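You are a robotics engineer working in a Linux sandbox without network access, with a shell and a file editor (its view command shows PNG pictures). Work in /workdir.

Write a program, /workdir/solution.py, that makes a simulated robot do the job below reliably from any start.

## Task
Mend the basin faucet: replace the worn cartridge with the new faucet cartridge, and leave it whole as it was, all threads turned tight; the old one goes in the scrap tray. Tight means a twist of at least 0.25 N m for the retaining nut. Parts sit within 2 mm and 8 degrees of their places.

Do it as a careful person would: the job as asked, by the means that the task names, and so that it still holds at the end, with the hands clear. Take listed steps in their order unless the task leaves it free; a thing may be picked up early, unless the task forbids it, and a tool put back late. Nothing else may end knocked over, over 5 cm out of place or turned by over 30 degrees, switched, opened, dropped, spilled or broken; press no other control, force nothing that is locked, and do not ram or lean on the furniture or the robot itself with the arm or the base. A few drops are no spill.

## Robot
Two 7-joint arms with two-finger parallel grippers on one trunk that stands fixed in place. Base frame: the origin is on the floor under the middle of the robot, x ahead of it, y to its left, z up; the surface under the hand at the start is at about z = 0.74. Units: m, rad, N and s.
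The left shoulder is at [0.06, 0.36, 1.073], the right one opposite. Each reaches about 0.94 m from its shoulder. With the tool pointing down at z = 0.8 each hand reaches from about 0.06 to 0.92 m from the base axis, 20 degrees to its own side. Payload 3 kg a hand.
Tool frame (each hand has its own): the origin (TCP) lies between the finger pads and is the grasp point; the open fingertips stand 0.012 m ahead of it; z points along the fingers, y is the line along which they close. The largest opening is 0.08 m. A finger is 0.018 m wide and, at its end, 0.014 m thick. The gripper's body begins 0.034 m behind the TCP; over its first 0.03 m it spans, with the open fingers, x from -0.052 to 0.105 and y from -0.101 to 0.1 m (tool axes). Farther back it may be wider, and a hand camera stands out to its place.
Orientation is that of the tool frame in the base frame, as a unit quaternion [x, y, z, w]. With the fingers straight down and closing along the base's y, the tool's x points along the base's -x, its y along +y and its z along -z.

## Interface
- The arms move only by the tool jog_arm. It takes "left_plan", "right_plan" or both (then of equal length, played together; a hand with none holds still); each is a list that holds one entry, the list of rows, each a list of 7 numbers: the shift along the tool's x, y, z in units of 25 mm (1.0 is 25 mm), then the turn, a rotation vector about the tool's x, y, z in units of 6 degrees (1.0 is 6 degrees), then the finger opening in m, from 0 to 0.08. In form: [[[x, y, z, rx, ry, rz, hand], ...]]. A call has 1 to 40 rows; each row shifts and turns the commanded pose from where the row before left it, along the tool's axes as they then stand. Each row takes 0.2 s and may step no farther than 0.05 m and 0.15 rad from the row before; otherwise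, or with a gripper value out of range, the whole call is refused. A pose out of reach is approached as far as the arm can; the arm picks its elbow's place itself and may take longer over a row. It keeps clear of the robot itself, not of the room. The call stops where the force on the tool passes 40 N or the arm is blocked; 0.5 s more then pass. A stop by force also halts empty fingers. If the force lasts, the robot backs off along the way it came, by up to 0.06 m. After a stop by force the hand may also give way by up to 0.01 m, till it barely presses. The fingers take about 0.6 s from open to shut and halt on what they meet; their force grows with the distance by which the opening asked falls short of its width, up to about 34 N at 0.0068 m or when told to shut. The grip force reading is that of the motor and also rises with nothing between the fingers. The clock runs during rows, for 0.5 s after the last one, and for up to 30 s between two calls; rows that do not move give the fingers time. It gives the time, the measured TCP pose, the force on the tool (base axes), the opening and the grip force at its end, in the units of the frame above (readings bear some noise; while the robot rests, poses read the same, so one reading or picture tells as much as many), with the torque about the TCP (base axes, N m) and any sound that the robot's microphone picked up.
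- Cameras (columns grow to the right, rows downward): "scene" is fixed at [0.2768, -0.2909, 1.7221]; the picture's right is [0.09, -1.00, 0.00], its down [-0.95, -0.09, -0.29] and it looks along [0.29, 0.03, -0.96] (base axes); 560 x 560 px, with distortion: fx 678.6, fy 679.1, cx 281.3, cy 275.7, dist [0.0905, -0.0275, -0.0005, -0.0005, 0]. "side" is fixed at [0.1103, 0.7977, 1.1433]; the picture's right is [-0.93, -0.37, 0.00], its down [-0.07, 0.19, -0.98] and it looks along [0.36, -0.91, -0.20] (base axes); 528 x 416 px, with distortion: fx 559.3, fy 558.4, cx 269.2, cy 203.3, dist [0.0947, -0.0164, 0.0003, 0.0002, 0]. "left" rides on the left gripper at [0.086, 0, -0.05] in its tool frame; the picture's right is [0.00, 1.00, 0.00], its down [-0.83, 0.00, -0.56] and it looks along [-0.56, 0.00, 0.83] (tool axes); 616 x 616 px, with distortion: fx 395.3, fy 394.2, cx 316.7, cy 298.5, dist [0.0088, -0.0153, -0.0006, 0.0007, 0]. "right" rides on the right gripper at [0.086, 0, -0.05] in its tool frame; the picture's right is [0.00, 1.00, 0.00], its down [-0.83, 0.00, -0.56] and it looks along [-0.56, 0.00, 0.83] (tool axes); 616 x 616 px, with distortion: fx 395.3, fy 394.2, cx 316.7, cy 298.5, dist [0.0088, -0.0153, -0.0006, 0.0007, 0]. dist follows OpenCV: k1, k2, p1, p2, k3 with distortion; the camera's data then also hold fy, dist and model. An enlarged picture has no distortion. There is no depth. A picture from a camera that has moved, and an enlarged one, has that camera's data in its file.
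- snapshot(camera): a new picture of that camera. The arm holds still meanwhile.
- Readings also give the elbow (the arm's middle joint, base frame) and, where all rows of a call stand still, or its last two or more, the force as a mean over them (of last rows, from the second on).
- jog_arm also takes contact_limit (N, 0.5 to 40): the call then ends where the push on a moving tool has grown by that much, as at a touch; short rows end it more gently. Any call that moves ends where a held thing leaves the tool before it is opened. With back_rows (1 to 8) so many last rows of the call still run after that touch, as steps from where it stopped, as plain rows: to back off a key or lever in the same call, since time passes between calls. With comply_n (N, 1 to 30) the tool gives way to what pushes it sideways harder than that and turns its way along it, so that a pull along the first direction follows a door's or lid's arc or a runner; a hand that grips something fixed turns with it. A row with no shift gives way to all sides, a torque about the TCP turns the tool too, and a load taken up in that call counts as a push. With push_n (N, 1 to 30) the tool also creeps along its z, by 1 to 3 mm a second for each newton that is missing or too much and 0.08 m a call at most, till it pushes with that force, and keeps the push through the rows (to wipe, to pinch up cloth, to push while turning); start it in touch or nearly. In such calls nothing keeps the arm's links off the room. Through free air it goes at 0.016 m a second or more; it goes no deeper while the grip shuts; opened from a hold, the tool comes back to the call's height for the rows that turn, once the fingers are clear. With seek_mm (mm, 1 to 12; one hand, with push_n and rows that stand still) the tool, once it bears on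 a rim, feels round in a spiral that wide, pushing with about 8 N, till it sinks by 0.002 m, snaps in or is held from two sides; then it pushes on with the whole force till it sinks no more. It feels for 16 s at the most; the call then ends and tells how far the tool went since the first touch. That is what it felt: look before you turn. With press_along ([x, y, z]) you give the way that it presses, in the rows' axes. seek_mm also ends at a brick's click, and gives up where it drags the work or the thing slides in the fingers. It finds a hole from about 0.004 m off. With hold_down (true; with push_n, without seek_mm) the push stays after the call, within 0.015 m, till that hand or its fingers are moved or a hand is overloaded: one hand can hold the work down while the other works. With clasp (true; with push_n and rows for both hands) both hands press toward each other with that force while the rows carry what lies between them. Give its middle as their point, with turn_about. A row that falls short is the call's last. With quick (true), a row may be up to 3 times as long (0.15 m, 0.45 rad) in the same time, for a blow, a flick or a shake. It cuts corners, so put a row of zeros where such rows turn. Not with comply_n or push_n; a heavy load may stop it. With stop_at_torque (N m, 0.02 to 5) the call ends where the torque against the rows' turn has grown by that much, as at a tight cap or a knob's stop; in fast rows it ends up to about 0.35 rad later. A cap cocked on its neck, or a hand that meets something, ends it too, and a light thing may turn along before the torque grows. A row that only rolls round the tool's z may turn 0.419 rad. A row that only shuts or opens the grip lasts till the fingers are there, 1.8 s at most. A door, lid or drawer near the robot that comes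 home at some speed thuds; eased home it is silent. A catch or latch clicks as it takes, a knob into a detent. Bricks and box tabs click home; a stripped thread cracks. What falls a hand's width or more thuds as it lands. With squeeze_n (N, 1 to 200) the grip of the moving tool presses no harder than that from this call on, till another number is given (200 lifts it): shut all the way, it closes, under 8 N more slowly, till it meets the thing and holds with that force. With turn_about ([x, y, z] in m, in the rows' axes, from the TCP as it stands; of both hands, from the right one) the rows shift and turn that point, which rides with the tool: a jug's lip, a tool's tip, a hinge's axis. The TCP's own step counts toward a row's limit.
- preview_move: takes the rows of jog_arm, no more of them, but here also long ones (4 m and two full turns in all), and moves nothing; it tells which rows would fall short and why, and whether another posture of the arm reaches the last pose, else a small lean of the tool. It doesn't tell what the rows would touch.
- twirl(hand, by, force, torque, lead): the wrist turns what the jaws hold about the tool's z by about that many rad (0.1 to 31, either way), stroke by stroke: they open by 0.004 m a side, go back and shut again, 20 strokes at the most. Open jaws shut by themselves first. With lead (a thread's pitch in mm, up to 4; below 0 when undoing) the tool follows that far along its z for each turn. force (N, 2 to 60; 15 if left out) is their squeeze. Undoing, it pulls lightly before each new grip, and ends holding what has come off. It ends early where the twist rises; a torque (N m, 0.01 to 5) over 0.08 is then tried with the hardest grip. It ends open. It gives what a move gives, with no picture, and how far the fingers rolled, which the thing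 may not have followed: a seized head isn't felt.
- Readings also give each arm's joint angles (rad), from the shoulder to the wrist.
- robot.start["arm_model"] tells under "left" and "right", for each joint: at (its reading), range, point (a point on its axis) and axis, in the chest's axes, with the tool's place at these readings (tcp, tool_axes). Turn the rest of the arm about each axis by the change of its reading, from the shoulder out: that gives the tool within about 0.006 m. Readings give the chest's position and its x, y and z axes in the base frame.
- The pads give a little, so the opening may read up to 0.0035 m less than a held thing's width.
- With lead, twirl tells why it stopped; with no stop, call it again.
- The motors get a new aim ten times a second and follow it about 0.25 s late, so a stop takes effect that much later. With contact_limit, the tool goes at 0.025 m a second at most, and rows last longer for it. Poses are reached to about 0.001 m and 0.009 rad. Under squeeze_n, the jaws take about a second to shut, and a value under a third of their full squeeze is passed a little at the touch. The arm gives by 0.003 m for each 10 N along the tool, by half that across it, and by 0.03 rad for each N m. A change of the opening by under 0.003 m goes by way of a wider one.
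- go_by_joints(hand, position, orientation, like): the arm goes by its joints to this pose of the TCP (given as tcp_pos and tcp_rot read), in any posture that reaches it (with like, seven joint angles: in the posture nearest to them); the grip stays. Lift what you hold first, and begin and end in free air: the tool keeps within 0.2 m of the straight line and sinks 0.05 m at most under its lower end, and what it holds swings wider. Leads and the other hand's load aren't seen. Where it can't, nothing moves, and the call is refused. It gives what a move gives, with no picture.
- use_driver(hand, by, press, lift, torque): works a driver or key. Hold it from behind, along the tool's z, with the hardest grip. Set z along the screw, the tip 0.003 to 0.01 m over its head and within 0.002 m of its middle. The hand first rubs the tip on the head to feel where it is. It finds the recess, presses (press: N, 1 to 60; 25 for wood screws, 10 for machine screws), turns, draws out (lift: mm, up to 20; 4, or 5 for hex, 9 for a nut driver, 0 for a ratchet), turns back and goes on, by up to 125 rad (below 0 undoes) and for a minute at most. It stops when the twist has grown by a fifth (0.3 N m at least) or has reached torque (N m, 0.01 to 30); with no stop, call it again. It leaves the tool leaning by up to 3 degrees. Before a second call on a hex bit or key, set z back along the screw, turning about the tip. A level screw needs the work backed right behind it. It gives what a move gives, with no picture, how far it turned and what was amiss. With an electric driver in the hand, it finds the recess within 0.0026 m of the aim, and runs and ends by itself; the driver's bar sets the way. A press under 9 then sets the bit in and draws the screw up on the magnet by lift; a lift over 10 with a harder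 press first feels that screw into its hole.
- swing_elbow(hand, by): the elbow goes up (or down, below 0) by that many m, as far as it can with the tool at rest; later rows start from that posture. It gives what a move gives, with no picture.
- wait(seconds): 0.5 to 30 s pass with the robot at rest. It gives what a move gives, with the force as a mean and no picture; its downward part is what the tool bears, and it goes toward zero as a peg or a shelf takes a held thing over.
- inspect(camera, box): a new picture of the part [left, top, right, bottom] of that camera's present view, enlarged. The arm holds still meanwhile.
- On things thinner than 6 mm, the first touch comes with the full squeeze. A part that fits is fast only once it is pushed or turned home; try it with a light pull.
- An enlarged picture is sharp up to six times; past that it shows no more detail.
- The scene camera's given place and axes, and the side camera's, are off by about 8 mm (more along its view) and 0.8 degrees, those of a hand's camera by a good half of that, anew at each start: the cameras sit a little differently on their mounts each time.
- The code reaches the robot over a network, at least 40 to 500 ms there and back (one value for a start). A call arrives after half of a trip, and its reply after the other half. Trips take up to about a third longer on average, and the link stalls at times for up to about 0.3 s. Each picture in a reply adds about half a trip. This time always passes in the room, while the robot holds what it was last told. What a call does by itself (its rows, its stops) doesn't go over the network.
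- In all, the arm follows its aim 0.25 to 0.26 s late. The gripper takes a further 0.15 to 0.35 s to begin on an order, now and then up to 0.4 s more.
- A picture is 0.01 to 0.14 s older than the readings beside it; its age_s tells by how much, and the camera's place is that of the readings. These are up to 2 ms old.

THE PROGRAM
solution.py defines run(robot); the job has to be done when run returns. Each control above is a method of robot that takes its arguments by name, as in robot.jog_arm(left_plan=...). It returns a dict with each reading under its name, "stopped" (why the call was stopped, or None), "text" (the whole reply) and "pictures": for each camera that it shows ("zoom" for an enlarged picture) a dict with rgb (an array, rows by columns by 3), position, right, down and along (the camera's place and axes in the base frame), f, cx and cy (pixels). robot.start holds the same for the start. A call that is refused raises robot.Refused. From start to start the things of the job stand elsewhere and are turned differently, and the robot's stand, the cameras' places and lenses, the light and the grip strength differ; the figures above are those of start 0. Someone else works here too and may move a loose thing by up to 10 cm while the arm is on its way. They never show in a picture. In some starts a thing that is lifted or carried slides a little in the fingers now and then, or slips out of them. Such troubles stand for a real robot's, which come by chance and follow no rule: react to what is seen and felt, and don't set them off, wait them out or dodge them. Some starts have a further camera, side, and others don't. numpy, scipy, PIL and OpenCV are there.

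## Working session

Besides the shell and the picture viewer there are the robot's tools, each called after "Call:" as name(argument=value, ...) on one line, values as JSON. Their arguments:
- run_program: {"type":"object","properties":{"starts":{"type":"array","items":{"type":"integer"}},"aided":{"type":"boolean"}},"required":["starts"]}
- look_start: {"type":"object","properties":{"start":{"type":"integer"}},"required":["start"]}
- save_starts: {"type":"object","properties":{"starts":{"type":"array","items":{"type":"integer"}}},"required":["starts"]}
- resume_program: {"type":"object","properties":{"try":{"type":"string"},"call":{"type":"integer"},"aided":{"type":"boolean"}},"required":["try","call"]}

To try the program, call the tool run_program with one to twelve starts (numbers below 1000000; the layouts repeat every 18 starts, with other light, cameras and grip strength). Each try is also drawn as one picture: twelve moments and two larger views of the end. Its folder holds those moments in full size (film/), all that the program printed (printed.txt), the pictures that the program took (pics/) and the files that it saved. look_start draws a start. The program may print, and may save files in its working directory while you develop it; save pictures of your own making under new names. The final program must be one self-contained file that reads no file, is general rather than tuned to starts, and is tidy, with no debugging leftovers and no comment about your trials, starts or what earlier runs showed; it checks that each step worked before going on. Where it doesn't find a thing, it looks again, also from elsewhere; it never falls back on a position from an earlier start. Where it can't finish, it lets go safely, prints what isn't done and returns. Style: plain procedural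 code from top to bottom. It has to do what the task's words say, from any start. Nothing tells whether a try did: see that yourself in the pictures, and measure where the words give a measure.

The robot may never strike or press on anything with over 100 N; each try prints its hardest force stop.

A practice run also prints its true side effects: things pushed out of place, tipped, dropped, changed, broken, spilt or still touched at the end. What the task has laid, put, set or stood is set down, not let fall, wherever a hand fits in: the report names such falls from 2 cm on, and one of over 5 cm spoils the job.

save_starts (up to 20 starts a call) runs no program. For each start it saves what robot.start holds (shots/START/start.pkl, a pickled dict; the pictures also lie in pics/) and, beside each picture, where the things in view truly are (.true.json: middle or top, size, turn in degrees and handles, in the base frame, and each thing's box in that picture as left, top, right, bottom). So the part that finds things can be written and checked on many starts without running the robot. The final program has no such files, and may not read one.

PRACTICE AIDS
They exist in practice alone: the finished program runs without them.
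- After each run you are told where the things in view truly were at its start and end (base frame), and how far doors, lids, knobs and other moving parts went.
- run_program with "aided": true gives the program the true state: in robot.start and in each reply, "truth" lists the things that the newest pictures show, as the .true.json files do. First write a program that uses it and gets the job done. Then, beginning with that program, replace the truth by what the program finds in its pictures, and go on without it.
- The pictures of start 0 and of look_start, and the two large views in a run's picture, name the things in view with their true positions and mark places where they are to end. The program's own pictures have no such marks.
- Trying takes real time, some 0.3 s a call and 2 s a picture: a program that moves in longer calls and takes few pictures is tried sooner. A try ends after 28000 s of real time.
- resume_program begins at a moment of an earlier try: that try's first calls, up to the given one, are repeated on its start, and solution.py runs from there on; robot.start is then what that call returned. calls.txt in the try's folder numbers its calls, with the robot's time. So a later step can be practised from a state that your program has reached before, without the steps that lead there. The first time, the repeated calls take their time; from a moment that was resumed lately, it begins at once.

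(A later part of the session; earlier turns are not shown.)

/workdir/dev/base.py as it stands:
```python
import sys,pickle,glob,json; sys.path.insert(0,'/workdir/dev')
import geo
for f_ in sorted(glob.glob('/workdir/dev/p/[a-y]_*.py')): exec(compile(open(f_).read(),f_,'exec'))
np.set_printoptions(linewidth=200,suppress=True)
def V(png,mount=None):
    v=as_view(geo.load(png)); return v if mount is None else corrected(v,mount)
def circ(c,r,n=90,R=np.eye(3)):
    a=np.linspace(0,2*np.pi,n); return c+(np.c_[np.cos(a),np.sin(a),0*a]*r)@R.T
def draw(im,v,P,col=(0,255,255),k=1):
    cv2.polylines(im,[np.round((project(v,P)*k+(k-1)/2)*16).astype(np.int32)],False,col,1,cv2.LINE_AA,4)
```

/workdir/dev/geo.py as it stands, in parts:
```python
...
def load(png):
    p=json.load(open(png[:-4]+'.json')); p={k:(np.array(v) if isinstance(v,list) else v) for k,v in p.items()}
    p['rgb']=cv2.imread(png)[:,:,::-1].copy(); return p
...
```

View /workdir/runs/021_start0/film.png

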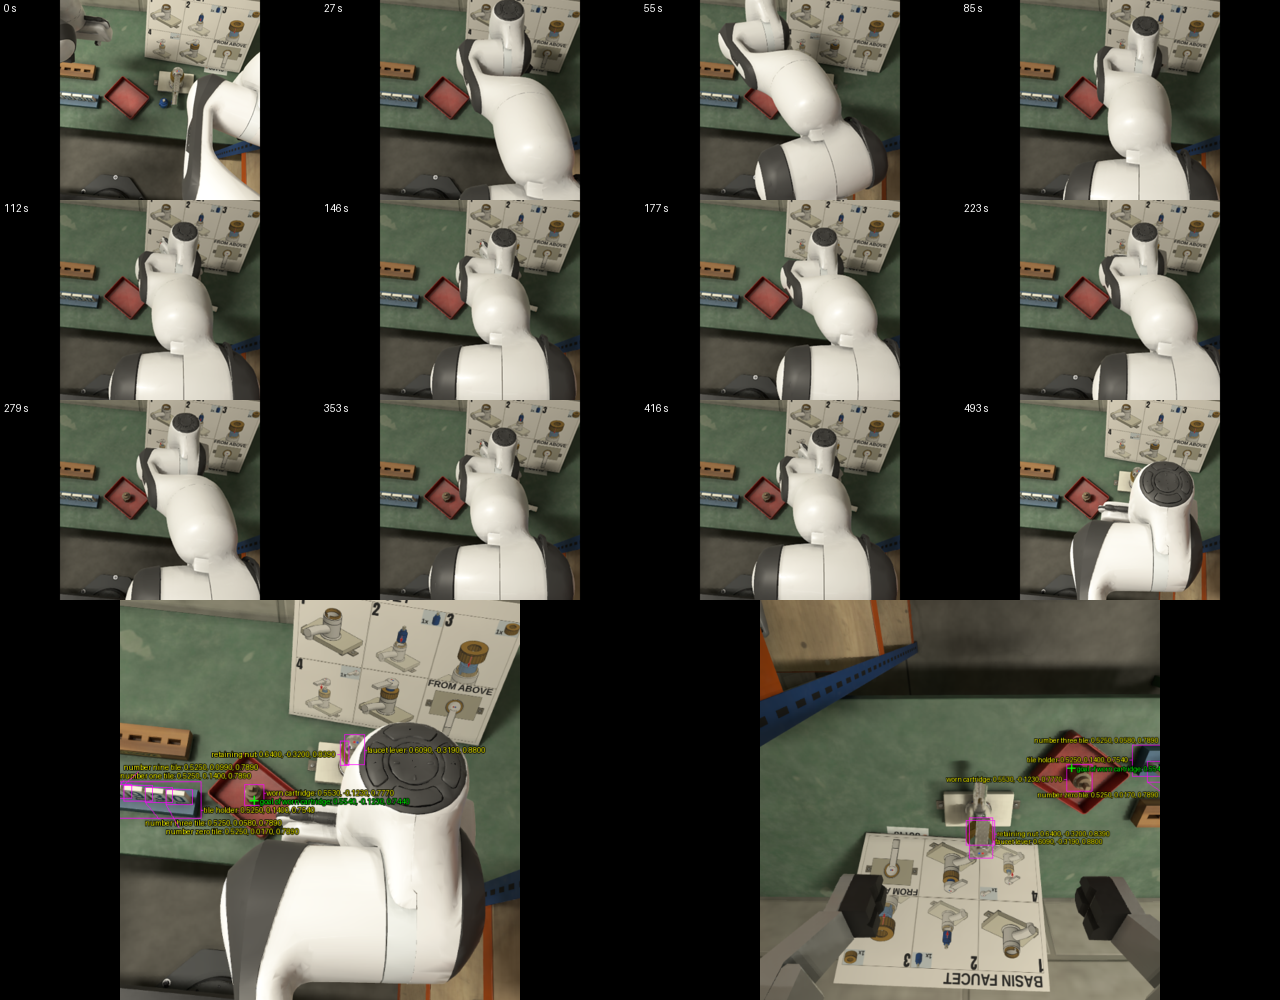

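Call:
run_program(starts=[1,2,3,4,5,7,8,9,10,13], aided=true)

```text
start 1: the program ran to its end; ended at 492 s after 210 calls; force stops 3, the hardest at 40 N; side effects: none; picture: runs/022_start1/film.png
truly, at the start (base frame, m): faucet cartridge middle [0.685, 0.191, 0.773], turned 175.0 degrees; retaining nut middle [0.75, 0.297, 0.839], turned -45.0 degrees; faucet lever middle [0.728, 0.275, 0.88], turned -45.0 degrees; worn cartridge middle [0.748, 0.296, 0.843], turned -45.0 degrees; scrap tray top [0.64, 0.456, 0.744], turned -42.0 degrees; number zero tile middle [0.43, 0.454, 0.789], turned -45.0 degrees; number three tile middle [0.401, 0.483, 0.789], turned -45.0 degrees; number nine tile middle [0.372, 0.512, 0.789], turned -45.0 degrees; measuring jug middle [0.773, -0.32, 1.02], turned -135.0 degrees; number one tile middle [0.343, 0.541, 0.789], turned -45.0 degrees; number six tile middle [0.314, 0.57, 0.789], turned -45.0 degrees; tile holder middle [0.343, 0.541, 0.754], turned -45.0 degrees; number zero tile middle [0.285, 0.599, 0.789], turned -45.0 degrees; scrap tray middle [0.64, 0.456, 0.757], turned -42.0 degrees; oak number board middle [0.431, 0.629, 0.757], turned -45.0 degrees
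truly, at the end (base frame, m): faucet cartridge middle [0.685, 0.191, 0.773], turned 175.0 degrees; retaining nut middle [0.59, 0.233, 0.752], turned -2.0 degrees; faucet lever middle [0.597, 0.322, 0.756], turned -124.0 degrees; worn cartridge middle [0.64, 0.455, 0.777], turned -44.0 degrees; scrap tray top [0.64, 0.456, 0.744], turned -42.0 degrees; spares tub lid middle [0.582, -0.511, 1.054], turned -135.0 degrees; leaflet middle [0.931, 0.456, 0.873], turned -44.0 degrees; spares tub middle [0.582, -0.511, 0.998], turned -135.0 degrees; scrap tray middle [0.64, 0.456, 0.757], turned -42.0 degrees
Stopped: the new cartridge could not be brought to its place
Not done: put the new cartridge in; screw the nut tight; press the lever on

start 2: the program ran to its end; ended at 110 s after 54 calls; force stops 0; side effects: tap lever on the floor; picture: runs/022_start2/film.png
truly, at the start (base frame, m): faucet cartridge middle [0.463, -0.182, 0.773], turned -138.0 degrees; retaining nut middle [0.64, -0.32, 0.839], turned -90.0 degrees; faucet lever middle [0.609, -0.32, 0.88], turned -90.0 degrees; worn cartridge middle [0.638, -0.32, 0.843], turned -90.0 degrees; scrap tray top [0.675, -0.13, 0.744], turned -87.0 degrees; number zero tile middle [0.525, 0.017, 0.789], turned -90.0 degrees; number three tile middle [0.525, 0.058, 0.789], turned -90.0 degrees; number nine tile middle [0.525, 0.099, 0.789], turned -90.0 degrees; number one tile middle [0.525, 0.14, 0.789], turned -90.0 degrees; oak number board middle [0.65, 0.14, 0.757], turned -90.0 degrees; number six tile middle [0.525, 0.181, 0.789], turned -90.0 degrees; scrap tray middle [0.675, -0.13, 0.757], turned -87.0 degrees; tile holder middle [0.525, 0.14, 0.754], turned -90.0 degrees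; number zero tile middle [0.525, 0.222, 0.789], turned -90.0 degrees; measuring jug middle [0.22, -0.773, 1.02], turned 180.0 degrees
truly, at the end (base frame, m): faucet cartridge middle [0.463, -0.182, 0.773], turned -138.0 degrees; retaining nut middle [0.64, -0.32, 0.839], turned -90.0 degrees; faucet lever middle [-0.157, -0.341, 0.016], turned -95.0 degrees; worn cartridge middle [0.638, -0.32, 0.843], turned -90.0 degrees; scrap tray top [0.675, -0.13, 0.744], turned -87.0 degrees; leaflet middle [0.876, -0.365, 0.873], turned -92.0 degrees; number six tile middle [0.525, 0.181, 0.789], turned -90.0 degrees; number zero tile middle [0.525, 0.222, 0.789], turned -90.0 degrees; number one tile middle [0.525, 0.14, 0.789], turned -90.0 degrees; number eight tile middle [0.525, 0.263, 0.789], turned -90.0 degrees; number nine tile middle [0.525, 0.099, 0.789], turned -90.0 degrees; number three tile middle [0.525, 0.058, 0.789], turned -90.0 degrees; scrap tray middle [0.675, -0.13, 0.757], turned -87.0 degrees; tile holder middle [0.525, 0.14, 0.754], turned -90.0 degrees; number zero tile middle [0.525, 0.017, 0.789], turned -90.0 degrees
Stopped: the lever was not found
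Not done: take the lever off; take the nut off; put the worn cartridge in the scrap tray; put the new cartridge in; screw the nut tight; press the lever on

start 3: the program ran to its end; ended at 564 s after 257 calls; force stops 0; side effects: none; picture: runs/022_start3/film.png
truly, at the start (base frame, m): faucet cartridge middle [0.535, -0.375, 0.773], turned -171.0 degrees; retaining nut middle [0.64, -0.32, 0.839], turned -90.0 degrees; faucet lever middle [0.609, -0.32, 0.88], turned -90.0 degrees; worn cartridge middle [0.638, -0.32, 0.843], turned -90.0 degrees; scrap tray top [0.643, -0.144, 0.744], turned 81.0 degrees; number zero tile middle [0.525, 0.017, 0.789], turned -90.0 degrees; number three tile middle [0.525, 0.058, 0.789], turned -90.0 degrees; number nine tile middle [0.525, 0.099, 0.789], turned -90.0 degrees; number one tile middle [0.525, 0.14, 0.789], turned -90.0 degrees; number six tile middle [0.525, 0.181, 0.789], turned -90.0 degrees; measuring jug middle [0.22, -0.773, 1.02], turned 180.0 degrees; tile holder middle [0.525, 0.14, 0.754], turned -90.0 degrees; number zero tile middle [0.525, 0.222, 0.789], turned -90.0 degrees; oak number board middle [0.65, 0.14, 0.757], turned -90.0 degrees; number eight tile middle [0.525, 0.263, 0.789], turned -90.0 degrees; scrap tray middle [0.643, -0.144, 0.757], turned 81.0 degrees
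truly, at the end (base frame, m): faucet cartridge middle [0.639, -0.32, 0.843], turned -90.0 degrees; retaining nut middle [0.64, -0.32, 0.839], turned -98.0 degrees; faucet lever middle [0.609, -0.32, 0.88], turned -90.0 degrees; worn cartridge middle [0.642, -0.144, 0.777], turned -86.0 degrees; scrap tray top [0.643, -0.144, 0.744], turned 81.0 degrees; number six tile middle [0.525, 0.181, 0.789], turned -90.0 degrees; number one tile middle [0.525, 0.14, 0.789], turned -90.0 degrees; number zero tile middle [0.525, 0.222, 0.789], turned -90.0 degrees; number nine tile middle [0.525, 0.099, 0.789], turned -90.0 degrees; number eight tile middle [0.525, 0.263, 0.789], turned -90.0 degrees; number three tile middle [0.525, 0.058, 0.789], turned -90.0 degrees; number zero tile middle [0.525, 0.017, 0.789], turned -90.0 degrees; tile holder middle [0.525, 0.14, 0.754], turned -90.0 degrees

start 4: the program ran to its end; ended at 611 s after 266 calls; force stops 0; side effects: none; picture: runs/022_start4/film.png
truly, at the start (base frame, m): faucet cartridge middle [0.463, -0.22, 0.773], turned 121.0 degrees; retaining nut middle [0.64, -0.32, 0.839], turned -90.0 degrees; faucet lever middle [0.609, -0.32, 0.88], turned -90.0 degrees; worn cartridge middle [0.638, -0.32, 0.843], turned -90.0 degrees; scrap tray top [0.591, -0.144, 0.744], turned -75.0 degrees; number zero tile middle [0.525, 0.017, 0.789], turned -90.0 degrees; number three tile middle [0.525, 0.058, 0.789], turned -90.0 degrees; number nine tile middle [0.525, 0.099, 0.789], turned -90.0 degrees; number one tile middle [0.525, 0.14, 0.789], turned -90.0 degrees; number six tile middle [0.525, 0.181, 0.789], turned -90.0 degrees; scrap tray middle [0.591, -0.144, 0.757], turned -75.0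 degrees; tile holder middle [0.525, 0.14, 0.754], turned -90.0 degrees; oak number board middle [0.65, 0.14, 0.757], turned -90.0 degrees; number zero tile middle [0.525, 0.222, 0.789], turned -90.0 degrees; measuring jug middle [0.22, -0.773, 1.02], turned 180.0 degrees; leaflet middle [0.816, -0.253, 0.873], turned -100.0 degrees
truly, at the end (base frame, m): faucet cartridge middle [0.638, -0.321, 0.843], turned -90.0 degrees; retaining nut middle [0.64, -0.32, 0.839], turned -83.0 degrees; faucet lever middle [0.609, -0.32, 0.88], turned -90.0 degrees; worn cartridge middle [0.593, -0.145, 0.777], turned -94.0 degrees; scrap tray top [0.591, -0.144, 0.744], turned -75.0 degrees; number one tile middle [0.525, 0.14, 0.789], turned -90.0 degrees; number six tile middle [0.525, 0.181, 0.789], turned -90.0 degrees; number nine tile middle [0.525, 0.099, 0.789], turned -90.0 degrees; number zero tile middle [0.525, 0.222, 0.789], turned -90.0 degrees; number three tile middle [0.525, 0.058, 0.789], turned -90.0 degrees; number eight tile middle [0.525, 0.263, 0.789], turned -90.0 degrees; number zero tile middle [0.525, 0.017, 0.789], turned -90.0 degrees; tile holder middle [0.525, 0.14, 0.754], turned -90.0 degrees

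start 5: the program ran to its end; ended at 759 s after 331 calls; force stops 0; side effects: none; picture: runs/022_start5/film.png
truly, at the start (base frame, m): faucet cartridge middle [0.426, -0.095, 0.773], turned -133.0 degrees; retaining nut middle [0.59, -0.32, 0.839], turned -90.0 degrees; faucet lever middle [0.559, -0.32, 0.88], turned -90.0 degrees; worn cartridge middle [0.588, -0.32, 0.843], turned -90.0 degrees; scrap tray top [0.58, -0.132, 0.744], turned 124.0 degrees; number zero tile middle [0.475, 0.017, 0.789], turned -90.0 degrees; number three tile middle [0.475, 0.058, 0.789], turned -90.0 degrees; number nine tile middle [0.475, 0.099, 0.789], turned -90.0 degrees; number one tile middle [0.475, 0.14, 0.789], turned -90.0 degrees; number six tile middle [0.475, 0.181, 0.789], turned -90.0 degrees; oak number board middle [0.6, 0.14, 0.757], turned -90.0 degrees; scrap tray middle [0.58, -0.132, 0.757], turned 124.0 degrees; tile holder middle [0.475, 0.14, 0.754], turned -90.0 degrees; number zero tile middle [0.475, 0.222, 0.789], turned -90.0 degrees; measuring jug middle [0.17, -0.773, 1.02], turned 180.0 degrees; leaflet middle [0.796, -0.243, 0.873], turned -88.0 degrees
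truly, at the end (base frame, m): faucet cartridge middle [0.589, -0.32, 0.843], turned -89.0 degrees; retaining nut middle [0.59, -0.32, 0.839], turned -77.0 degrees; faucet lever middle [0.559, -0.32, 0.88], turned -90.0 degrees; worn cartridge middle [0.578, -0.132, 0.777], turned -94.0 degrees; scrap tray top [0.58, -0.132, 0.744], turned 124.0 degrees; number six tile middle [0.475, 0.181, 0.789], turned -90.0 degrees; number one tile middle [0.475, 0.14, 0.789], turned -90.0 degrees; number zero tile middle [0.475, 0.222, 0.789], turned -90.0 degrees; number nine tile middle [0.475, 0.099, 0.789], turned -90.0 degrees; number eight tile middle [0.475, 0.263, 0.789], turned -90.0 degrees; number three tile middle [0.475, 0.058, 0.789], turned -90.0 degrees; number zero tile middle [0.475, 0.017, 0.789], turned -90.0 degrees; tile holder middle [0.475, 0.14, 0.754], turned -90.0 degrees

start 7: the program ran to its end; ended at 376 s after 146 calls; force stops 0; side effects: none; picture: runs/022_start7/film.png
truly, at the start (base frame, m): faucet cartridge middle [0.72, -0.043, 0.773], turned 144.0 degrees; retaining nut middle [0.74, -0.32, 0.839], turned -90.0 degrees; faucet lever middle [0.709, -0.32, 0.88], turned -90.0 degrees; worn cartridge middle [0.738, -0.32, 0.843], turned -90.0 degrees; scrap tray top [0.607, -0.226, 0.744], turned 84.0 degrees; number zero tile middle [0.625, 0.017, 0.789], turned -90.0 degrees; number three tile middle [0.625, 0.058, 0.789], turned -90.0 degrees; number nine tile middle [0.625, 0.099, 0.789], turned -90.0 degrees; number one tile middle [0.625, 0.14, 0.789], turned -90.0 degrees; number six tile middle [0.625, 0.181, 0.789], turned -90.0 degrees; measuring jug middle [0.32, -0.773, 1.02], turned 180.0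 degrees; tile holder middle [0.625, 0.14, 0.754], turned -90.0 degrees; number zero tile middle [0.625, 0.222, 0.789], turned -90.0 degrees
truly, at the end (base frame, m): faucet cartridge middle [0.72, -0.043, 0.773], turned 144.0 degrees; retaining nut middle [0.586, -0.403, 0.752], turned -80.0 degrees; faucet lever middle [0.656, -0.447, 0.756], turned -6.0 degrees; worn cartridge middle [0.606, -0.225, 0.777], turned -86.0 degrees; scrap tray top [0.607, -0.226, 0.744], turned 84.0 degrees
Stopped: the worn cartridge was not found
Not done: put the worn cartridge in the scrap tray; put the new cartridge in; screw the nut tight; press the lever on

start 8: the program ran to its end; ended at 562 s after 280 calls; force stops 0; side effects: none; picture: runs/022_start8/film.png
truly, at the start (base frame, m): faucet cartridge middle [0.426, -0.355, 0.773], turned 138.0 degrees; retaining nut middle [0.59, -0.32, 0.839], turned -90.0 degrees; faucet lever middle [0.559, -0.32, 0.88], turned -90.0 degrees; worn cartridge middle [0.588, -0.32, 0.843], turned -90.0 degrees; scrap tray top [0.625, -0.13, 0.744], turned -87.0 degrees; number zero tile middle [0.475, 0.017, 0.789], turned -90.0 degrees; number three tile middle [0.475, 0.058, 0.789], turned -90.0 degrees; number nine tile middle [0.475, 0.099, 0.789], turned -90.0 degrees; number one tile middle [0.475, 0.14, 0.789], turned -90.0 degrees; number six tile middle [0.475, 0.181, 0.789], turned -90.0 degrees; tile holder middle [0.475, 0.14, 0.754], turned -90.0 degrees; scrap tray middle [0.625, -0.13, 0.757], turned -87.0 degrees; oak number board middle [0.6, 0.14, 0.757], turned -90.0 degrees; number zero tile middle [0.475, 0.222, 0.789], turned -90.0 degrees; measuring jug middle [0.17, -0.773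, 1.02], turned 180.0 degrees
truly, at the end (base frame, m): faucet cartridge middle [0.588, -0.321, 0.843], turned -90.0 degrees; retaining nut middle [0.59, -0.32, 0.839], turned -88.0 degrees; faucet lever middle [0.559, -0.321, 0.88], turned -89.0 degrees; worn cartridge middle [0.625, -0.13, 0.777], turned -94.0 degrees; scrap tray top [0.625, -0.13, 0.744], turned -87.0 degrees; number one tile middle [0.475, 0.14, 0.789], turned -90.0 degrees; number nine tile middle [0.475, 0.099, 0.789], turned -90.0 degrees; number six tile middle [0.475, 0.181, 0.789], turned -90.0 degrees; number three tile middle [0.475, 0.058, 0.789], turned -90.0 degrees; number zero tile middle [0.475, 0.222, 0.789], turned -90.0 degrees; number zero tile middle [0.475, 0.017, 0.789], turned -90.0 degrees; tile holder middle [0.475, 0.14, 0.754], turned -90.0 degrees

start 9: the program ran to its end; ended at 606 s after 262 calls; force stops 0; side effects: none; picture: runs/022_start9/film.png
truly, at the start (base frame, m): faucet cartridge middle [0.43, -0.19, 0.773], turned -34.0 degrees; retaining nut middle [0.54, -0.32, 0.839], turned -90.0 degrees; faucet lever middle [0.509, -0.32, 0.88], turned -90.0 degrees; worn cartridge middle [0.538, -0.32, 0.843], turned -90.0 degrees; scrap tray top [0.575, -0.13, 0.744], turned -87.0 degrees; number zero tile middle [0.425, 0.017, 0.789], turned -90.0 degrees; number three tile middle [0.425, 0.058, 0.789], turned -90.0 degrees; number nine tile middle [0.425, 0.099, 0.789], turned -90.0 degrees; measuring jug middle [0.12, -0.773, 1.02], turned 180.0 degrees; number one tile middle [0.425, 0.14, 0.789], turned -90.0 degrees; number six tile middle [0.425, 0.181, 0.789], turned -90.0 degrees; scrap tray middle [0.575, -0.13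, 0.757], turned -87.0 degrees; tile holder middle [0.425, 0.14, 0.754], turned -90.0 degrees; number zero tile middle [0.425, 0.222, 0.789], turned -90.0 degrees; oak number board middle [0.55, 0.14, 0.757], turned -90.0 degrees
truly, at the end (base frame, m): faucet cartridge middle [0.538, -0.32, 0.843], turned -90.0 degrees; retaining nut middle [0.54, -0.32, 0.839], turned -71.0 degrees; faucet lever middle [0.509, -0.32, 0.88], turned -90.0 degrees; worn cartridge middle [0.572, -0.13, 0.777], turned -94.0 degrees; scrap tray top [0.575, -0.13, 0.744], turned -87.0 degrees; number nine tile middle [0.425, 0.099, 0.789], turned -90.0 degrees; number one tile middle [0.425, 0.14, 0.789], turned -90.0 degrees; number three tile middle [0.425, 0.058, 0.789], turned -90.0 degrees; number six tile middle [0.425, 0.181, 0.789], turned -90.0 degrees; number zero tile middle [0.425, 0.017, 0.789], turned -90.0 degrees; number zero tile middle [0.425, 0.222, 0.789], turned -90.0 degrees; number eight tile middle [0.425, 0.263, 0.789], turned -90.0 degrees; tile holder middle [0.425, 0.14, 0.754], turned -90.0 degrees

start 10: the program ran to its end; ended at 638 s after 267 calls; force stops 0; side effects: none; picture: runs/022_start10/film.png
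truly, at the start (base frame, m): faucet cartridge middle [0.383, -0.191, 0.773], turned 162.0 degrees; retaining nut middle [0.54, -0.32, 0.839], turned -90.0 degrees; faucet lever middle [0.509, -0.32, 0.88], turned -90.0 degrees; worn cartridge middle [0.538, -0.32, 0.843], turned -90.0 degrees; scrap tray top [0.534, -0.123, 0.744], turned 48.0 degrees; number zero tile middle [0.425, 0.017, 0.789], turned -90.0 degrees; number three tile middle [0.425, 0.058, 0.789], turned -90.0 degrees; number nine tile middle [0.425, 0.099, 0.789], turned -90.0 degrees; number one tile middle [0.425, 0.14, 0.789], turned -90.0 degrees; scrap tray middle [0.534, -0.123, 0.757], turned 48.0 degrees; number six tile middle [0.425, 0.181, 0.789], turned -90.0 degrees; tile holder middle [0.425, 0.14, 0.754], turned -90.0 degrees; leaflet middle [0.777, -0.431, 0.873], turned -91.0 degrees; number zero tile middle [0.425, 0.222, 0.789], turned -90.0 degrees; oak number board middle [0.55, 0.14, 0.757], turned -90.0 degrees
truly, at the end (base frame, m): faucet cartridge middle [0.538, -0.32, 0.843], turned -91.0 degrees; retaining nut middle [0.54, -0.32, 0.839], turned -86.0 degrees; faucet lever middle [0.509, -0.32, 0.88], turned -90.0 degrees; worn cartridge middle [0.533, -0.123, 0.777], turned -95.0 degrees; scrap tray top [0.534, -0.123, 0.744], turned 48.0 degrees; number nine tile middle [0.425, 0.099, 0.789], turned -90.0 degrees; number one tile middle [0.425, 0.14, 0.789], turned -90.0 degrees; number three tile middle [0.425, 0.058, 0.789], turned -90.0 degrees; number six tile middle [0.425, 0.181, 0.789], turned -90.0 degrees; number zero tile middle [0.425, 0.017, 0.789], turned -90.0 degrees; number zero tile middle [0.425, 0.222, 0.789], turned -90.0 degrees;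 tile holder middle [0.425, 0.14, 0.754], turned -90.0 degrees

start 13: the program ran to its end; ended at 558 s after 254 calls; force stops 0; side effects: none; picture: runs/022_start13/film.png
truly, at the start (base frame, m): faucet cartridge middle [0.402, -0.034, 0.773], turned -76.0 degrees; retaining nut middle [0.59, -0.32, 0.839], turned -90.0 degrees; faucet lever middle [0.559, -0.32, 0.88], turned -90.0 degrees; worn cartridge middle [0.588, -0.32, 0.843], turned -90.0 degrees; scrap tray top [0.553, -0.141, 0.744], turned -97.0 degrees; number zero tile middle [0.475, 0.017, 0.789], turned -90.0 degrees; number three tile middle [0.475, 0.058, 0.789], turned -90.0 degrees; number nine tile middle [0.475, 0.099, 0.789], turned -90.0 degrees; number one tile middle [0.475, 0.14, 0.789], turned -90.0 degrees; number six tile middle [0.475, 0.181, 0.789], turned -90.0 degrees; tile holder middle [0.475, 0.14, 0.754], turned -90.0 degrees; number zero tile middle [0.475, 0.222, 0.789], turned -90.0 degrees; oak number board middle [0.6, 0.14, 0.757], turned -90.0 degrees; number eight tile middle [0.475, 0.263, 0.789], turned -90.0 degrees; scrap tray middle [0.553, -0.141, 0.757], turned -97.0 degrees
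truly, at the end (base frame, m): faucet cartridge middle [0.589, -0.32, 0.843], turned -90.0 degrees; retaining nut middle [0.59, -0.32, 0.839], turned -88.0 degrees; faucet lever middle [0.559, -0.32, 0.88], turned -91.0 degrees; worn cartridge middle [0.552, -0.141, 0.777], turned -93.0 degrees; scrap tray top [0.553, -0.141, 0.744], turned -98.0 degrees; number six tile middle [0.475, 0.181, 0.789], turned -90.0 degrees; number one tile middle [0.475, 0.14, 0.789], turned -90.0 degrees; number zero tile middle [0.475, 0.222, 0.789], turned -90.0 degrees; number nine tile middle [0.475, 0.099, 0.789], turned -90.0 degrees; number eight tile middle [0.475, 0.263, 0.789], turned -90.0 degrees; number three tile middle [0.475, 0.058, 0.789], turned -90.0 degrees; number zero tile middle [0.475, 0.017, 0.789], turned -90.0 degrees; tile holder middle [0.475, 0.14, 0.754], turned -90.0 degrees
```

```bash
cd /workdir && for s in 1 2 7; do echo "== $s"; cat runs/022_start$s/log.txt | cut -c1-190; done
```

```text
== 1
  36.8 #19 measure_faucet [0.7498 0.2972 0.8886] 45.07
  60.8 #27 find scrap tray at [ -35.6 -189.9    0. ] y-87 t0 ERR [0.5 0.5 0.4] y179.6 truetilt 0
  67.1 #31 find new cartridge at [121.3  30.3   0. ] y-140 t0 ERR [ 0.7  0.4 -0.1] y0.1 truetilt 0
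  84.3 #36 TEXT ['heard: pop']
  84.3 #36 choose_set_down [ 0.085 -0.096  0.014] yaw -34 pitch 0
 114.3 #45 find lever at [ 84.3 -94.6   0. ] y-79 t0 ERR [ 0.6 -0.4 -0.4] y-0.0 truetilt 0
 114.3 #45 bring DONE lever
 196.3 #83 choose_set_down [ 0.158 -0.068  0.018] yaw 16 pitch 0
 201.0 #84 !! travel Slipped()
 205.6 #88 find_on_faucet 4.4 nut at [ 0.2 -0.  91.4] y-0 t0 ERR [-0.4 -0.   0.3] y-18.9 truetilt 0
 226.5 #97 FORCE stopped in row 7 (left hand): the force on the tool passed its limit at 40 N (th
 226.5 #97 stroke 90 the force on the tool passed i
 234.7 #101 FORCE stopped in row 7 (left hand): the force on the tool passed its limit at 40 N (th
 234.7 #101 stroke 93 the force on the tool passed i
 250.8 #109 FORCE stopped in row 7 (left hand): the force on the tool passed its limit at 40 N (th
 250.8 #109 stroke 60 the force on the tool passed i
 271.2 #120 choose_set_down [ 0.158 -0.068  0.018] yaw 16 pitch 0
 292.7 #129 find nut at [158.3 -67.4   0. ] y134 t0 ERR [ 0.3 -0.3 -0.1] y90.6 truetilt 0
 292.7 #129 bring DONE nut
 308.8 #134 choose_set_down [-0.036 -0.19   0.067] yaw 46 pitch 0
 326.4 #144 find worn cartridge at [ -36.4 -189.     4. ] y1 t0 ERR [ 0.7  0.3 -0.1] y-0.1 truetilt 0
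 326.4 #144 bring DONE worn cartridge
 342.7 #148 find new cartridge at [121.3  30.5   0. ] y-140 t0 ERR [ 0.8  0.3 -0.1] y0.1 truetilt 0
 342.7 #148 choose_grip yaw -95 pitch 0
 355.4 #150 check_place False new cartridge at [121.3  30.5   0. ] y-140 t0 ERR [ 0.8  0.3 -0.1] y0.1 truetilt 0
 355.4 #150 take_from_table FAILED
 360.2 #154 find new cartridge at [121.6  30.5   0. ] y-140 t0 ERR [ 0.7  0.  -0.1] y-0.1 truetilt 0
 360.2 #154 choose_grip yaw -95 pitch 0
 369.5 #156 check_place False new cartridge at [121.6  30.5   0. ] y-140 t0 ERR [ 0.7  0.  -0.1] y-0.1 truetilt 0
 369.5 #156 take_from_table FAILED
 374.5 #160 find new cartridge at [121.5  30.5   0. ] y-140 t0 ERR [ 0.7  0.1 -0.1] y0.0 truetilt 0
 374.5 #160 choose_grip yaw -95 pitch 0
 383.5 #162 check_place False new cartridge at [121.5  30.5   0. ] y-140 t0 ERR [ 0.7  0.1 -0.1] y0.0 truetilt 0
 383.5 #162 take_from_table FAILED
 388.4 #166 find new cartridge at [121.6  30.5   0. ] y-140 t0 ERR [ 0.7  0.  -0.1] y-0.1 truetilt 0
 388.4 #166 choose_grip yaw -95 pitch 0
 397.0 #168 check_place False new cartridge at [121.6  30.5   0. ] y-140 t0 ERR [ 0.7  0.  -0.1] y-0.1 truetilt 0
 397.0 #168 take_from_table FAILED
 401.9 #172 find new cartridge at [121.5  30.8   0. ] y-140 t0 ERR [ 0.9 -0.1 -0.1] y-0.0 truetilt 0
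 401.9 #172 choose_grip yaw -95 pitch 0
 410.9 #174 check_place False new cartridge at [121.5  30.8   0. ] y-140 t0 ERR [ 0.9 -0.1 -0.1] y-0.0 truetilt 0
 410.9 #174 take_from_table FAILED
 415.8 #178 find new cartridge at [121.6  30.7   0. ] y-140 t0 ERR [ 0.8 -0.1 -0.1] y0.1 truetilt 0
 415.8 #178 choose_grip yaw -95 pitch 0
 424.6 #180 check_place False new cartridge at [121.6  30.7   0. ] y-140 t0 ERR [ 0.8 -0.1 -0.1] y0.1 truetilt 0
 424.6 #180 take_from_table FAILED
 429.5 #184 find new cartridge at [121.5  30.5   0. ] y-140 t0 ERR [ 0.7  0.1 -0.1] y0.1 truetilt 0
 429.5 #184 choose_grip yaw -95 pitch 0
 438.2 #186 check_place False new cartridge at [121.5  30.5   0. ] y-140 t0 ERR [ 0.7  0.1 -0.1] y0.1 truetilt 0
 438.2 #186 take_from_table FAILED
 443.1 #190 find new cartridge at [121.6  30.9   0. ] y-140 t0 ERR [ 0.9 -0.2 -0.1] y0.0 truetilt 0
 443.1 #190 choose_grip yaw -95 pitch 0
 451.9 #192 check_place False new cartridge at [121.6  30.9   0. ] y-140 t0 ERR [ 0.9 -0.2 -0.1] y0.0 truetilt 0
 451.9 #192 take_from_table FAILED
 456.7 #196 find new cartridge at [121.4  30.6   0. ] y-140 t0 ERR [ 0.9  0.2 -0.1] y0.0 truetilt 0
 456.7 #196 choose_grip yaw -95 pitch 0
 465.6 #198 check_place False new cartridge at [121.4  30.6   0. ] y-140 t0 ERR [ 0.9  0.2 -0.1] y0.0 truetilt 0
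 465.6 #198 take_from_table FAILED
 470.6 #202 find new cartridge at [121.4  30.6   0. ] y-140 t0 ERR [ 0.8  0.1 -0.1] y-0.1 truetilt 0
 470.6 #202 choose_grip yaw -95 pitch 0
 479.6 #204 check_place False new cartridge at [121.4  30.6   0. ] y-140 t0 ERR [ 0.8  0.1 -0.1] y-0.1 truetilt 0
 479.6 #204 take_from_table FAILED
 484.7 #208 find new cartridge at [121.5  30.8   0. ] y-140 t0 ERR [ 0.9 -0.1 -0.1] y-0.0 truetilt 0
 484.7 #208 !! bring GiveUp('the new cartridge could not be brought to its place')
 491.7 #210 TEXT ['left hand out of reach, approached as far as the arm can: row 5 (row 5: the arm is stretched; short by 0.022 m and 0.0 rad)']
 491.7 #210 END
== 2
  35.2 #19 measure_faucet [ 0.6401 -0.32    0.8888] 0.32
  56.6 #27 find scrap tray at [ -36.9 -189.     0. ] y-87 t0 ERR [ 1.  -0.8  0.6] y-179.8 truetilt 0
  62.2 #31 find new cartridge at [ 175.2 -137.8    0. ] y-48 t0 ERR [ 0.1 -0.   0.1] y0.1 truetilt 0
  80.3 #36 TEXT ['heard: pop']
  80.3 #36 !! lift Slipped()
  83.8 #38 TEXT ['heard: thud']
  83.8 #40 find_on_faucet None lever at [ -0.5  -0.2 144.5] y0 t0 ERR [766.7  23.9 884.3] y5.3 truetilt 0
 106.2 #52 !! find GiveUp('the lever was not found')
 106.2 #52 !! bring GiveUp('the lever was not found')
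 109.8 #54 TEXT ['right hand out of reach, approached as far as the arm can: row 6 (row 6: the arm is stretched; short by 0.016 m and 0.0 rad)']
 109.8 #54 END
== 7
  30.0 #19 measure_faucet [ 0.7399 -0.3204  0.8885] -0.38
  52.3 #27 find scrap tray at [132.6 -93.6   0. ] y-96 t0 ERR [0.9 0.1 0.3] y-0.6 truetilt 0
  55.9 #28 TEXT ['right hand out of reach, approached as far as the arm can: row 6 (row 6: the arm is stretched; short by 0.021 m and 0.035 rad)']
  55.9 #31 find new cartridge at [  22.2 -275.1    0. ] y-125 t0 ERR [ 0.4 -1.  -0.2] y0.9 truetilt 0
  71.2 #36 TEXT ['heard: pop']
  71.2 #36 choose_set_down [0.079 0.097 0.014] yaw 84 pitch 0
  97.9 #46 find lever at [79.8 96.7  0. ] y85 t0 ERR [ 0.2 -0.4 -0.5] y0.2 truetilt 0
  97.9 #46 bring DONE lever
 170.0 #85 choose_set_down [0.151 0.081 0.018] yaw 34 pitch 0
 190.7 #94 find nut at [152.3  83.7   0. ] y-147 t0 ERR [ 1.1 -0.1 -0.2] y-157.8 truetilt 0
 190.7 #94 bring DONE nut
 204.5 #99 choose_set_down [ 0.132 -0.094  0.067] yaw 4 pitch 0
 322.6 #131 TEXT ['right hand out of reach, approached as far as the arm can: row 10 (row 10: the arm is stretched; short by 0.024 m and 0.0 rad)']
 348.2 #138 TEXT ['right hand out of reach, approached as far as the arm can: row 9 (row 9: the arm is stretched; short by 0.017 m and 0.0 rad)']
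 370.8 #144 !! find GiveUp('the worn cartridge was not found')
 370.8 #144 !! bring GiveUp('the worn cartridge was not found')
 376.2 #146 END
```

```bash
cd /workdir && cat dev/calls.py; python3 dev/calls.py runs/022_start2 30 40; ls runs/022_start2/film; cat dev/ds.py
```

```text
import pickle,sys,numpy as np
from scipy.spatial.transform import Rotation
np.set_printoptions(linewidth=220,suppress=True)
C,J=pickle.load(open(sys.argv[1]+'/calls.pkl','rb')); h=J['hand']
a,b=(int(sys.argv[2]),int(sys.argv[3])) if len(sys.argv)>2 else (0,len(C))
for i,(n,kw,r,st) in enumerate(C):
    if not a<=i+1<=b: continue
    if h+'_tcp_pos' not in r: print(i+1,n,kw.get('camera')); continue
    R=Rotation.from_quat(r[h+'_tcp_rot']).as_matrix()
    o={k:v for k,v in kw.items() if 'plan' not in k}; nrows=len(kw.get(h+'_plan',[[]])[0])
    print(i+1,'%.1f'%r['time_s'],nrows,np.array(r[h+'_tcp_pos']),'y%.1f'%np.degrees(np.arctan2(-R[1,0],-R[0,0])),'t%.0f'%np.degrees(np.arccos(min(1,-R[2,2]))),'F',np.array(r[h+'_ft_force']),'T',np.array(r[h+'_torque']),'w',r[h+'_grip_width'],'E',np.array(r[h+'_elbow']).round(2),*([np.array(r[h+'_joint angles']).round(2)] if len(sys.argv)>4 else []),o or '',(r['stopped'] or '')[:70])
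30 snapshot right
31 inspect right
32 72.2 10 [ 0.6404 -0.3199  0.9123] y0.3 t0 F [ 0.3 -0.4  1.6] T [-0.01  0.02  0.02] w 0.064 E [ 0.24 -0.36  1.35]  
33 73.2 1 [ 0.6405 -0.3198  0.9124] y0.3 t0 F [-1.1  0.  -0.4] T [ 0.01 -0.01  0.02] w 0.064 E [ 0.24 -0.36  1.35]  
34 75.8 9 [ 0.6402 -0.3199  0.8778] y0.3 t0 F [ 0.2  0.5 -0.4] T [-0.01 -0.04  0.  ] w 0.064 E [ 0.25 -0.36  1.34] {'contact_limit': 5} 
35 78.0 1 [ 0.6403 -0.3198  0.8778] y0.3 t0 F [ 0.1  0.3 -0.2] T [-0.02 -0.03 -0.05] w 0.0416 E [ 0.25 -0.36  1.34]  
36 80.3 4 [ 0.6406 -0.3198  0.8986] y0.3 t0 F [-0.3  0.   2.3] T [-0.01  0.02  0.01] w 0.0359 E [ 0.24 -0.36  1.35]  
37 81.8 5 [ 0.6402 -0.32    0.9063] y0.3 t0 F [-0.5  0.3  0.4] T [-0.02 -0.01 -0.02] w 0.0 E [ 0.24 -0.36  1.34]  stopped in row 4 (right hand): the held thing left the tool; the comma
38 83.8 6 [ 0.6402 -0.32    0.9379] y0.3 t0 F [-0.8  0.4 -0.6] T [-0.03  0.02 -0.04] w 0.0798 E [ 0.22 -0.36  1.36]  
39 snapshot right
40 inspect right
00_0s.png
01_7s.png
02_20s.png
03_26s.png
04_42s.png
05_57s.png
06_68s.png
07_73s.png
08_88s.png
09_95s.png
10_110s.png
11_110s.png
exec(open('/workdir/dev/base.py').read())
NAMES={"lever":"faucet lever","nut":"retaining nut","new cartridge":"faucet cartridge","worn cartridge":"worn cartridge","scrap tray":"scrap tray"}
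def truth(r,name):
    for t in r.get('truth',[]):
        if t['name']==NAMES[name] and 'centre' in t:
            axes=turned(UP*np.radians(t['yaw']-(0 if name=='scrap tray' else 90)))
            off={"lever":[0.031,0,0.0157],"nut":[0,0,0.012],"scrap tray":[0,0,0.0175]}.get(name,[0.0015,0,0.033])
            return np.array(t['centre'])-axes@off,axes,t['tilt']
def load_run(run):
    C,J=pickle.load(open(run+'/calls.pkl','rb')); out=[]
    for i,(n,kw,r,st) in enumerate(C):
        for c,p in (r.get('pictures') or {}).items():
            if n in('snapshot','inspect'):
                p=dict(p); p['rgb']=cv2.imdecode(p['rgb'],1); v=as_view(p)
                if kw.get('camera')==J['hand']: v=corrected(v,J['mount'])
                out.append(SimpleNamespace(i=i+1,cam=kw.get('camera'),kind=n,view=v,reply=r,state=st))
    return out,J
def job_of(J,s):
    job=SimpleNamespace(**J); fa=J['faucet']; make_things(job); job.faucet=fa; job.last=s.state['last']; job.held=None
    job.robot=SimpleNamespace(snapshot=lambda camera:None)
    half = reading(job, "grip_width") / 2
    fingers = [block((-x, x), (side * (half + inner), side * (half + outer)), zs) for side in (-1, 1)
               for x, inner, outer, zs in ((0.0105, 0, 0.017, (-0.034, 0.0135)), (0.016, 0.005, 0.045, (-0.05, -0.008)))]
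    s.view.hidden = shadow(s.view,placed(fingers, *tool_pose(job)))
    for it in job.parts+[job.tray]: it.position,it.axes=s.state['things'][it.name]
    job.held=part_of(job,s.state['held']) if s.state['held'] else None; job.in_hand=s.state['in_hand']
    return job
def part_of(job,name): return [p for p in job.parts+[job.tray] if p.name==name][0]
def show(view,mask,solids,screens=(),k=1):
    im=view.rgb[:,:,::-1].copy(); im=np.uint8(255*(im/255.)**0.7)
    if mask is not None:
        cs,_=cv2.findContours(np.uint8(mask>0.5),cv2.RETR_LIST,cv2.CHAIN_APPROX_NONE); cv2.drawContours(im,cs,-1,(255,0,255),1)
    for sol,col in ((solids,(0,255,255)),(screens,(255,255,0))):
        for q in sol: cv2.polylines(im,[cv2.convexHull(np.int32(project(view,q)*16))],True,col,1,cv2.LINE_AA,4)
    return im
def sheet(ims,cols,path='/tmp/m.png'):
    ims=list(ims)
    while len(ims)%cols: ims.append(ims[0]*0)
    cv2.imwrite(path,np.vstack([np.hstack(ims[i:i+cols]) for i in range(0,len(ims),cols)]))
```

```bash
cd /workdir && python3 - <<'E'
import pickle
C,J=pickle.load(open('runs/022_start2/calls.pkl','rb'))
for i in (34,35,36):
    n,kw,r,st=C[i]
    print(i+1,kw); print(r['text'][:1500])
E
grep -n "def take_lever" -A32 dev/sol_aided1.py | head -80; cat runs/022_start2/printed.txt
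```

```text
35 {'right_plan': [[[0.0, 0.0, 0.0, 0.0, 0.0, 0.0, 0.0]]]}
time_s: 78.0
left_tcp_pos: [0.3466, 0.1961, 1.1531]
left_tcp_rot: [0.0, 1.0, 0.0, 0.0]
left_ft_force: [-0.2, -0.8, 0.1]
left_mean force: [0.2, 0.03, -0.14]
left_torque: [-0.02, 0.01, 0.02]
left_grip_width: 0.0797
left_grip_force: 0.0
left_joint angles: [0.241, -0.754, 0.215, 2.52, 0.15, 1.365, 0.368]
left_elbow: [-0.0997, 0.3804, 1.3579]
right_tcp_pos: [0.6403, -0.3198, 0.8778]
right_tcp_rot: [-0.003, 1.0, -0.001, -0.001]
right_ft_force: [0.1, 0.3, -0.2]
right_mean force: [-0.09, -0.01, -0.01]
right_torque: [-0.02, -0.03, -0.05]
right_grip_width: 0.0416
right_grip_force: 28.0
right_joint angles: [-0.047, 0.379, 0.117, 2.101, -0.073, 0.668, 0.113]
right_elbow: [0.2519, -0.3609, 1.3364]
right joints allow a turn about the tool's z of: [2.618, -4.363]
chest position: [0.0001, -0.0, 1.0729]
chest axes: [[1.0, 0.0, 0.0], [0.0, 1.0, 0.0], [0.0, 0.0, 1.0]]
36 {'right_plan': [[[0.00034332629645512973, -0.00025859435237837443, -0.19756157865792925, 0.0, 0.0, 0.0, 0.0], [0.00034332629645512973, -0.00025859435237837443, -0.19756157865792925, 0.0, 0.0, 0.0, 0.0], [0.00034332629645512973, -0.00025859435237837443, -0.19756157865792925, 0.0, 0.0, 0.0, 0.0], [0.00034332629645512973, -0.00025859435237837443, -0.19756157865792925, 0.0, 0.0, 0.0, 0.0]]]}
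time_s: 80.3
left_tcp_pos: [0.3466, 0.1961, 1.1531]
left_tcp_rot: [0.0, 1.0, 0.0, 0.0]
left_ft_force: [0.2, -0.6, 0.0]
left_torque: [0.01, 0.0, 0.02]
left_grip_width: 0.0797
left_grip_force: 0.0
left_joint angles: [0.241, -0.754, 0.215, 2.52, 0.15, 1.365, 0.368]
left_elbow: [-0.0997, 0.3804, 1.3579]
right_tcp_pos: [0.6406, -0.3198, 0.8986]
right_tcp_rot: [-0.003, 1.0, -0.001, -0.001]
right_ft_force: [-0.3, 0.0, 2.3]
right_torque: [-0.01, 0.02, 0.01]
right_grip_width: 0.0359
right_grip_force: 28.2
right_joint angles: [-0.051, 0.339, 0.12, 2.098, -0.065, 0.71, 0.108]
right_elbow: [0.2446, -0.3599, 1.3451]
right joints allow a turn about the tool's z of: [2.094, -4.363]
chest position: [0.0001, -0.0, 1.0729]
chest axes: [[1.0, 0.0, 0.0], [0.0, 1.0, 0.0], [0.0, 0.0, 1.0]]
heard: pop
37 {'right_plan': [[[0.00019076743578801017, -0.0001588928278671521, -0.10491773903742212, 0.0, 0.0, 0.0, 0.0], [0.0004769185894700255, -0.00039723206966788026, -0.2622943475935553, 0.0, 0.0, 0.0, 0.0], [0.0004769185894700255, -0.00039723206966788026, -0.2622943475935553, 0.0, 0.0, 0.0, 0.0], [0.00023845929473501274, -0.00019861603483394013, -0.13114717379677765, 0.0, 0.0, 0.0, 0.0], [7.15377884205038e-05, -5.9584810450182026e-05, -0.03934415213903329, 0.0, 0.0, 0.0, 0.0]]]}
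time_s: 81.8
left_tcp_pos: [0.3463, 0.1962, 1.1532]
left_tcp_rot: [0.0, 1.0, 0.0, 0.0]
left_ft_force: [-1.0, -0.1, 0.0]
left_torque: [0.0, -0.02, 0.01]
left_grip_width: 0.0797
left_grip_force: 0.1
left_joint angles: [0.241, -0.754, 0.215, 2.52, 0.15, 1.365, 0.368]
left_elbow: [-0.0997, 0.3804, 1.3579]
right_tcp_pos: [0.6402, -0.32, 0.9063]
right_tcp_rot: [-0.003, 1.0, -0.001, -0.001]
right_ft_force: [-0.5, 0.3, 0.4]
right_torque: [-0.02, -0.01, -0.02]
right_grip_width: 0.0
right_grip_force: 16.3
right_joint angles: [-0.051, 0.325, 0.122, 2.096, -0.061, 0.726, 0.105]
right_elbow: [0.2407, -0.3583, 1.345]
right joints allow a turn about the tool's z of: [2.094, -4.363]
chest position: [-0.0002, 0.0001, 1.0729]
chest axes: [[1.0, 0.0, 0.0003], [0.0, 1.0, -0.0001], [-0.0003, 0.0001, 1.0]]
stopped in row 4 (right hand): the held thing left the tool; the commanded pose is now the measured one
Stopped: the lever was not found
Not done: take the lever off; take the nut off; put the worn cartridge in the scrap tray; put the new cartridge in; screw the nut tight; press the lever on
```

```bash
cd /workdir && grep -h "Slipped\|FORCE\|ELBOW\|FAILED\|thud\|False" runs/022_start{3,4,5,8,9,10,13}/log.txt | cut -c1-170; cp solution.py /tmp/sol_keep.py; cat > solution.py <<'E'
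import numpy as np
def show(robot, tag):
    r = robot.snapshot(camera="right")
    for t in r["truth"]:
        if t["name"] == "faucet lever" and "centre" in t: print(tag, t["centre"], t["yaw"], t["tilt"])
def run(robot):
    r = robot.start
    print(r["right_tcp_pos"], r["right_grip_width"])
    show(robot, "after lift")
    r = robot.wait(seconds=2)
    print(r["right_tcp_pos"], r["right_grip_width"], r["right_ft_force"])
    show(robot, "after wait")
    r = robot.jog_arm(right_plan=[[[0,0,0,0,0,0,0.064]]])
    show(robot, "after open")
E
```

```text
 257.5 #118 check_place False new cartridge at [104.7  57.2   0. ] y-81 t0 ERR [-0.1 -0.6  0.1] y-0.2 truetilt 0
 425.4 #198 check_place False lever at [ 104.2 -134.9   -0. ] y-6 t0 ERR [ 0.1  0.3 -0.2] y-0.1 truetilt 0
 437.5 #203 measure_held False lever at [  0.   -0.2 151.2] y0 t0 ERR [-0.1  0.3 -0. ] y-0.0 truetilt 0 inhand [-0.4 -0.  13.3]
 437.5 #203 lower_into_place False
 478.2 #220 check_place False lever at [ 104.7 -127.5   -0. ] y3 t0 ERR [-0.6 -0.5 -0.2] y-1.0 truetilt 0
 488.9 #224 measure_held False lever at [ -0.7   0.4 150.2] y0 t0 ERR [-0.4 -0.9 -0. ] y-0.7 truetilt 0 inhand [ 0.6 -0.  13.5]
 488.9 #224 lower_into_place False
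 528.7 #241 check_place False lever at [ 103.7 -128.7   -0. ] y4 t0 ERR [-0.4  0.1 -0.2] y-0.7 truetilt 0
 464.8 #201 measure_held False lever at [ -1.2  -0.3 149.6] y-0 t0 ERR [-1.6  0.5  2.2] y0.9 truetilt 4 inhand [ 1.1  0.1 14.3]
 464.8 #201 lower_into_place False
 519.9 #224 measure_held False lever at [ -0.2  -0.2 150.3] y1 t0 ERR [-0.6  0.4  2.9] y-0.6 truetilt 5 inhand [ 0.9  0.  13.8]
 519.9 #224 lower_into_place False
 574.9 #247 measure_held False lever at [ -0.7  -0.6 150.7] y0 t0 ERR [-1.1  0.3 -0.7] y0.1 truetilt 0 inhand [ 0.5 -0.  13.7]
 303.1 #128 check_place False worn cartridge at [ 71.2 -48.3  -0. ] y66 t0 ERR [ 0.1 -0.4 -0. ] y0.1 truetilt 0
 572.0 #246 measure_held False lever at [  0.1   1.3 149.2] y-0 t0 ERR [0.8 0.4 0.9] y-0.1 truetilt 2 inhand [-1.1  0.2 13.9]
 572.0 #246 lower_into_place False
 630.5 #269 measure_held False lever at [ -0.7  -0.  151.5] y0 t0 ERR [-0.4  0.3 -0.8] y1.1 truetilt 0 inhand [ 0.1 -0.2 12.4]
 630.5 #269 lower_into_place False
 684.2 #291 !! travel Slipped()
 684.2 #291 !! lower_into_place Slipped()
 721.0 #311 measure_held False lever at [ -0.1   0.5 151.3] y0 t0 ERR [-0.  -0.8  0. ] y-0.0 truetilt 1 inhand [-0.5 -0.3 13.3]
 422.2 #195 !! travel Slipped()
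 422.2 #195 !! lower_into_place Slipped()
 451.4 #215 measure_held False lever at [ -0.1  -0.2 150.5] y-0 t0 ERR [-0.9  0.5 -0.1] y1.0 truetilt 0 inhand [-0.3 -0.  14.3]
 451.4 #215 lower_into_place False
 506.0 #239 measure_held False lever at [ -0.1   1.  150.7] y0 t0 ERR [-0.8 -0.7  2.1] y-0.9 truetilt 4 inhand [ 1.   0.  14.2]
 521.1 #252 measure_held False lever at [  0.2  -0.8 151.1] y-0 t0 ERR [-1.1  0.1  2.5] y-1.2 truetilt 4 inhand [ 1.   0.  14.2]
 536.0 #265 measure_held False lever at [ -0.2  -0.2 151.5] y-0 t0 ERR [-0.7 -0.5  1.9] y-1.2 truetilt 4 inhand [ 1.   0.  14.2]
 474.1 #203 measure_held False lever at [  0.3  -0.1 150.4] y0 t0 ERR [-0.2  0.2 -0. ] y-1.0 truetilt 0 inhand [ 0.6 -0.1 14.6]
 474.1 #203 lower_into_place False
 496.8 #205 !! travel Slipped()
 521.9 #222 lower_into_place False
 571.9 #244 measure_held False lever at [ -0.1  -0.3 150.4] y0 t0 ERR [-1.9 -0.   0. ] y0.3 truetilt 0 inhand [ 1.3 -0.1 14.4]
 330.7 #140 ELBOW [0.2096, -0.4059, 1.3602]
 483.6 #203 measure_held False lever at [ -1.5   1.  150.4] y-0 t0 ERR [0.4 0.1 1.2] y-0.4 truetilt 3 inhand [ 0.4 -0.2 14.4]
 483.6 #203 lower_into_place False
 543.9 #226 measure_held False lever at [ -0.7   0.7 151. ] y-0 t0 ERR [-0.4 -0.5 -0.2] y-0.4 truetilt 0 inhand [ 0.1 -0.2 14. ]
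 543.9 #226 lower_into_place False
 603.3 #249 measure_held False lever at [  0.1  -0.1 150.2] y-0 t0 ERR [-0.1  0.3  0. ] y-0.4 truetilt 0 inhand [ 0.8  0.3 13.2]
 272.3 #121 measure_held False new cartridge at [ 2.1  0.1 95.7] y0 t1 ERR [ 0.8 -0.4 -0.3] y-0.2 truetilt 0 inhand [ 1.4  0.3 77.6]
 272.3 #121 lower_into_place False
 311.8 #139 measure_held False new cartridge at [-1.9 -0.6 96.9] y-0 t1 ERR [ 0.8 -0.7 -0.1] y0.3 truetilt 0 inhand [-1.7 -0.7 76.4]
 311.8 #139 lower_into_place False
```

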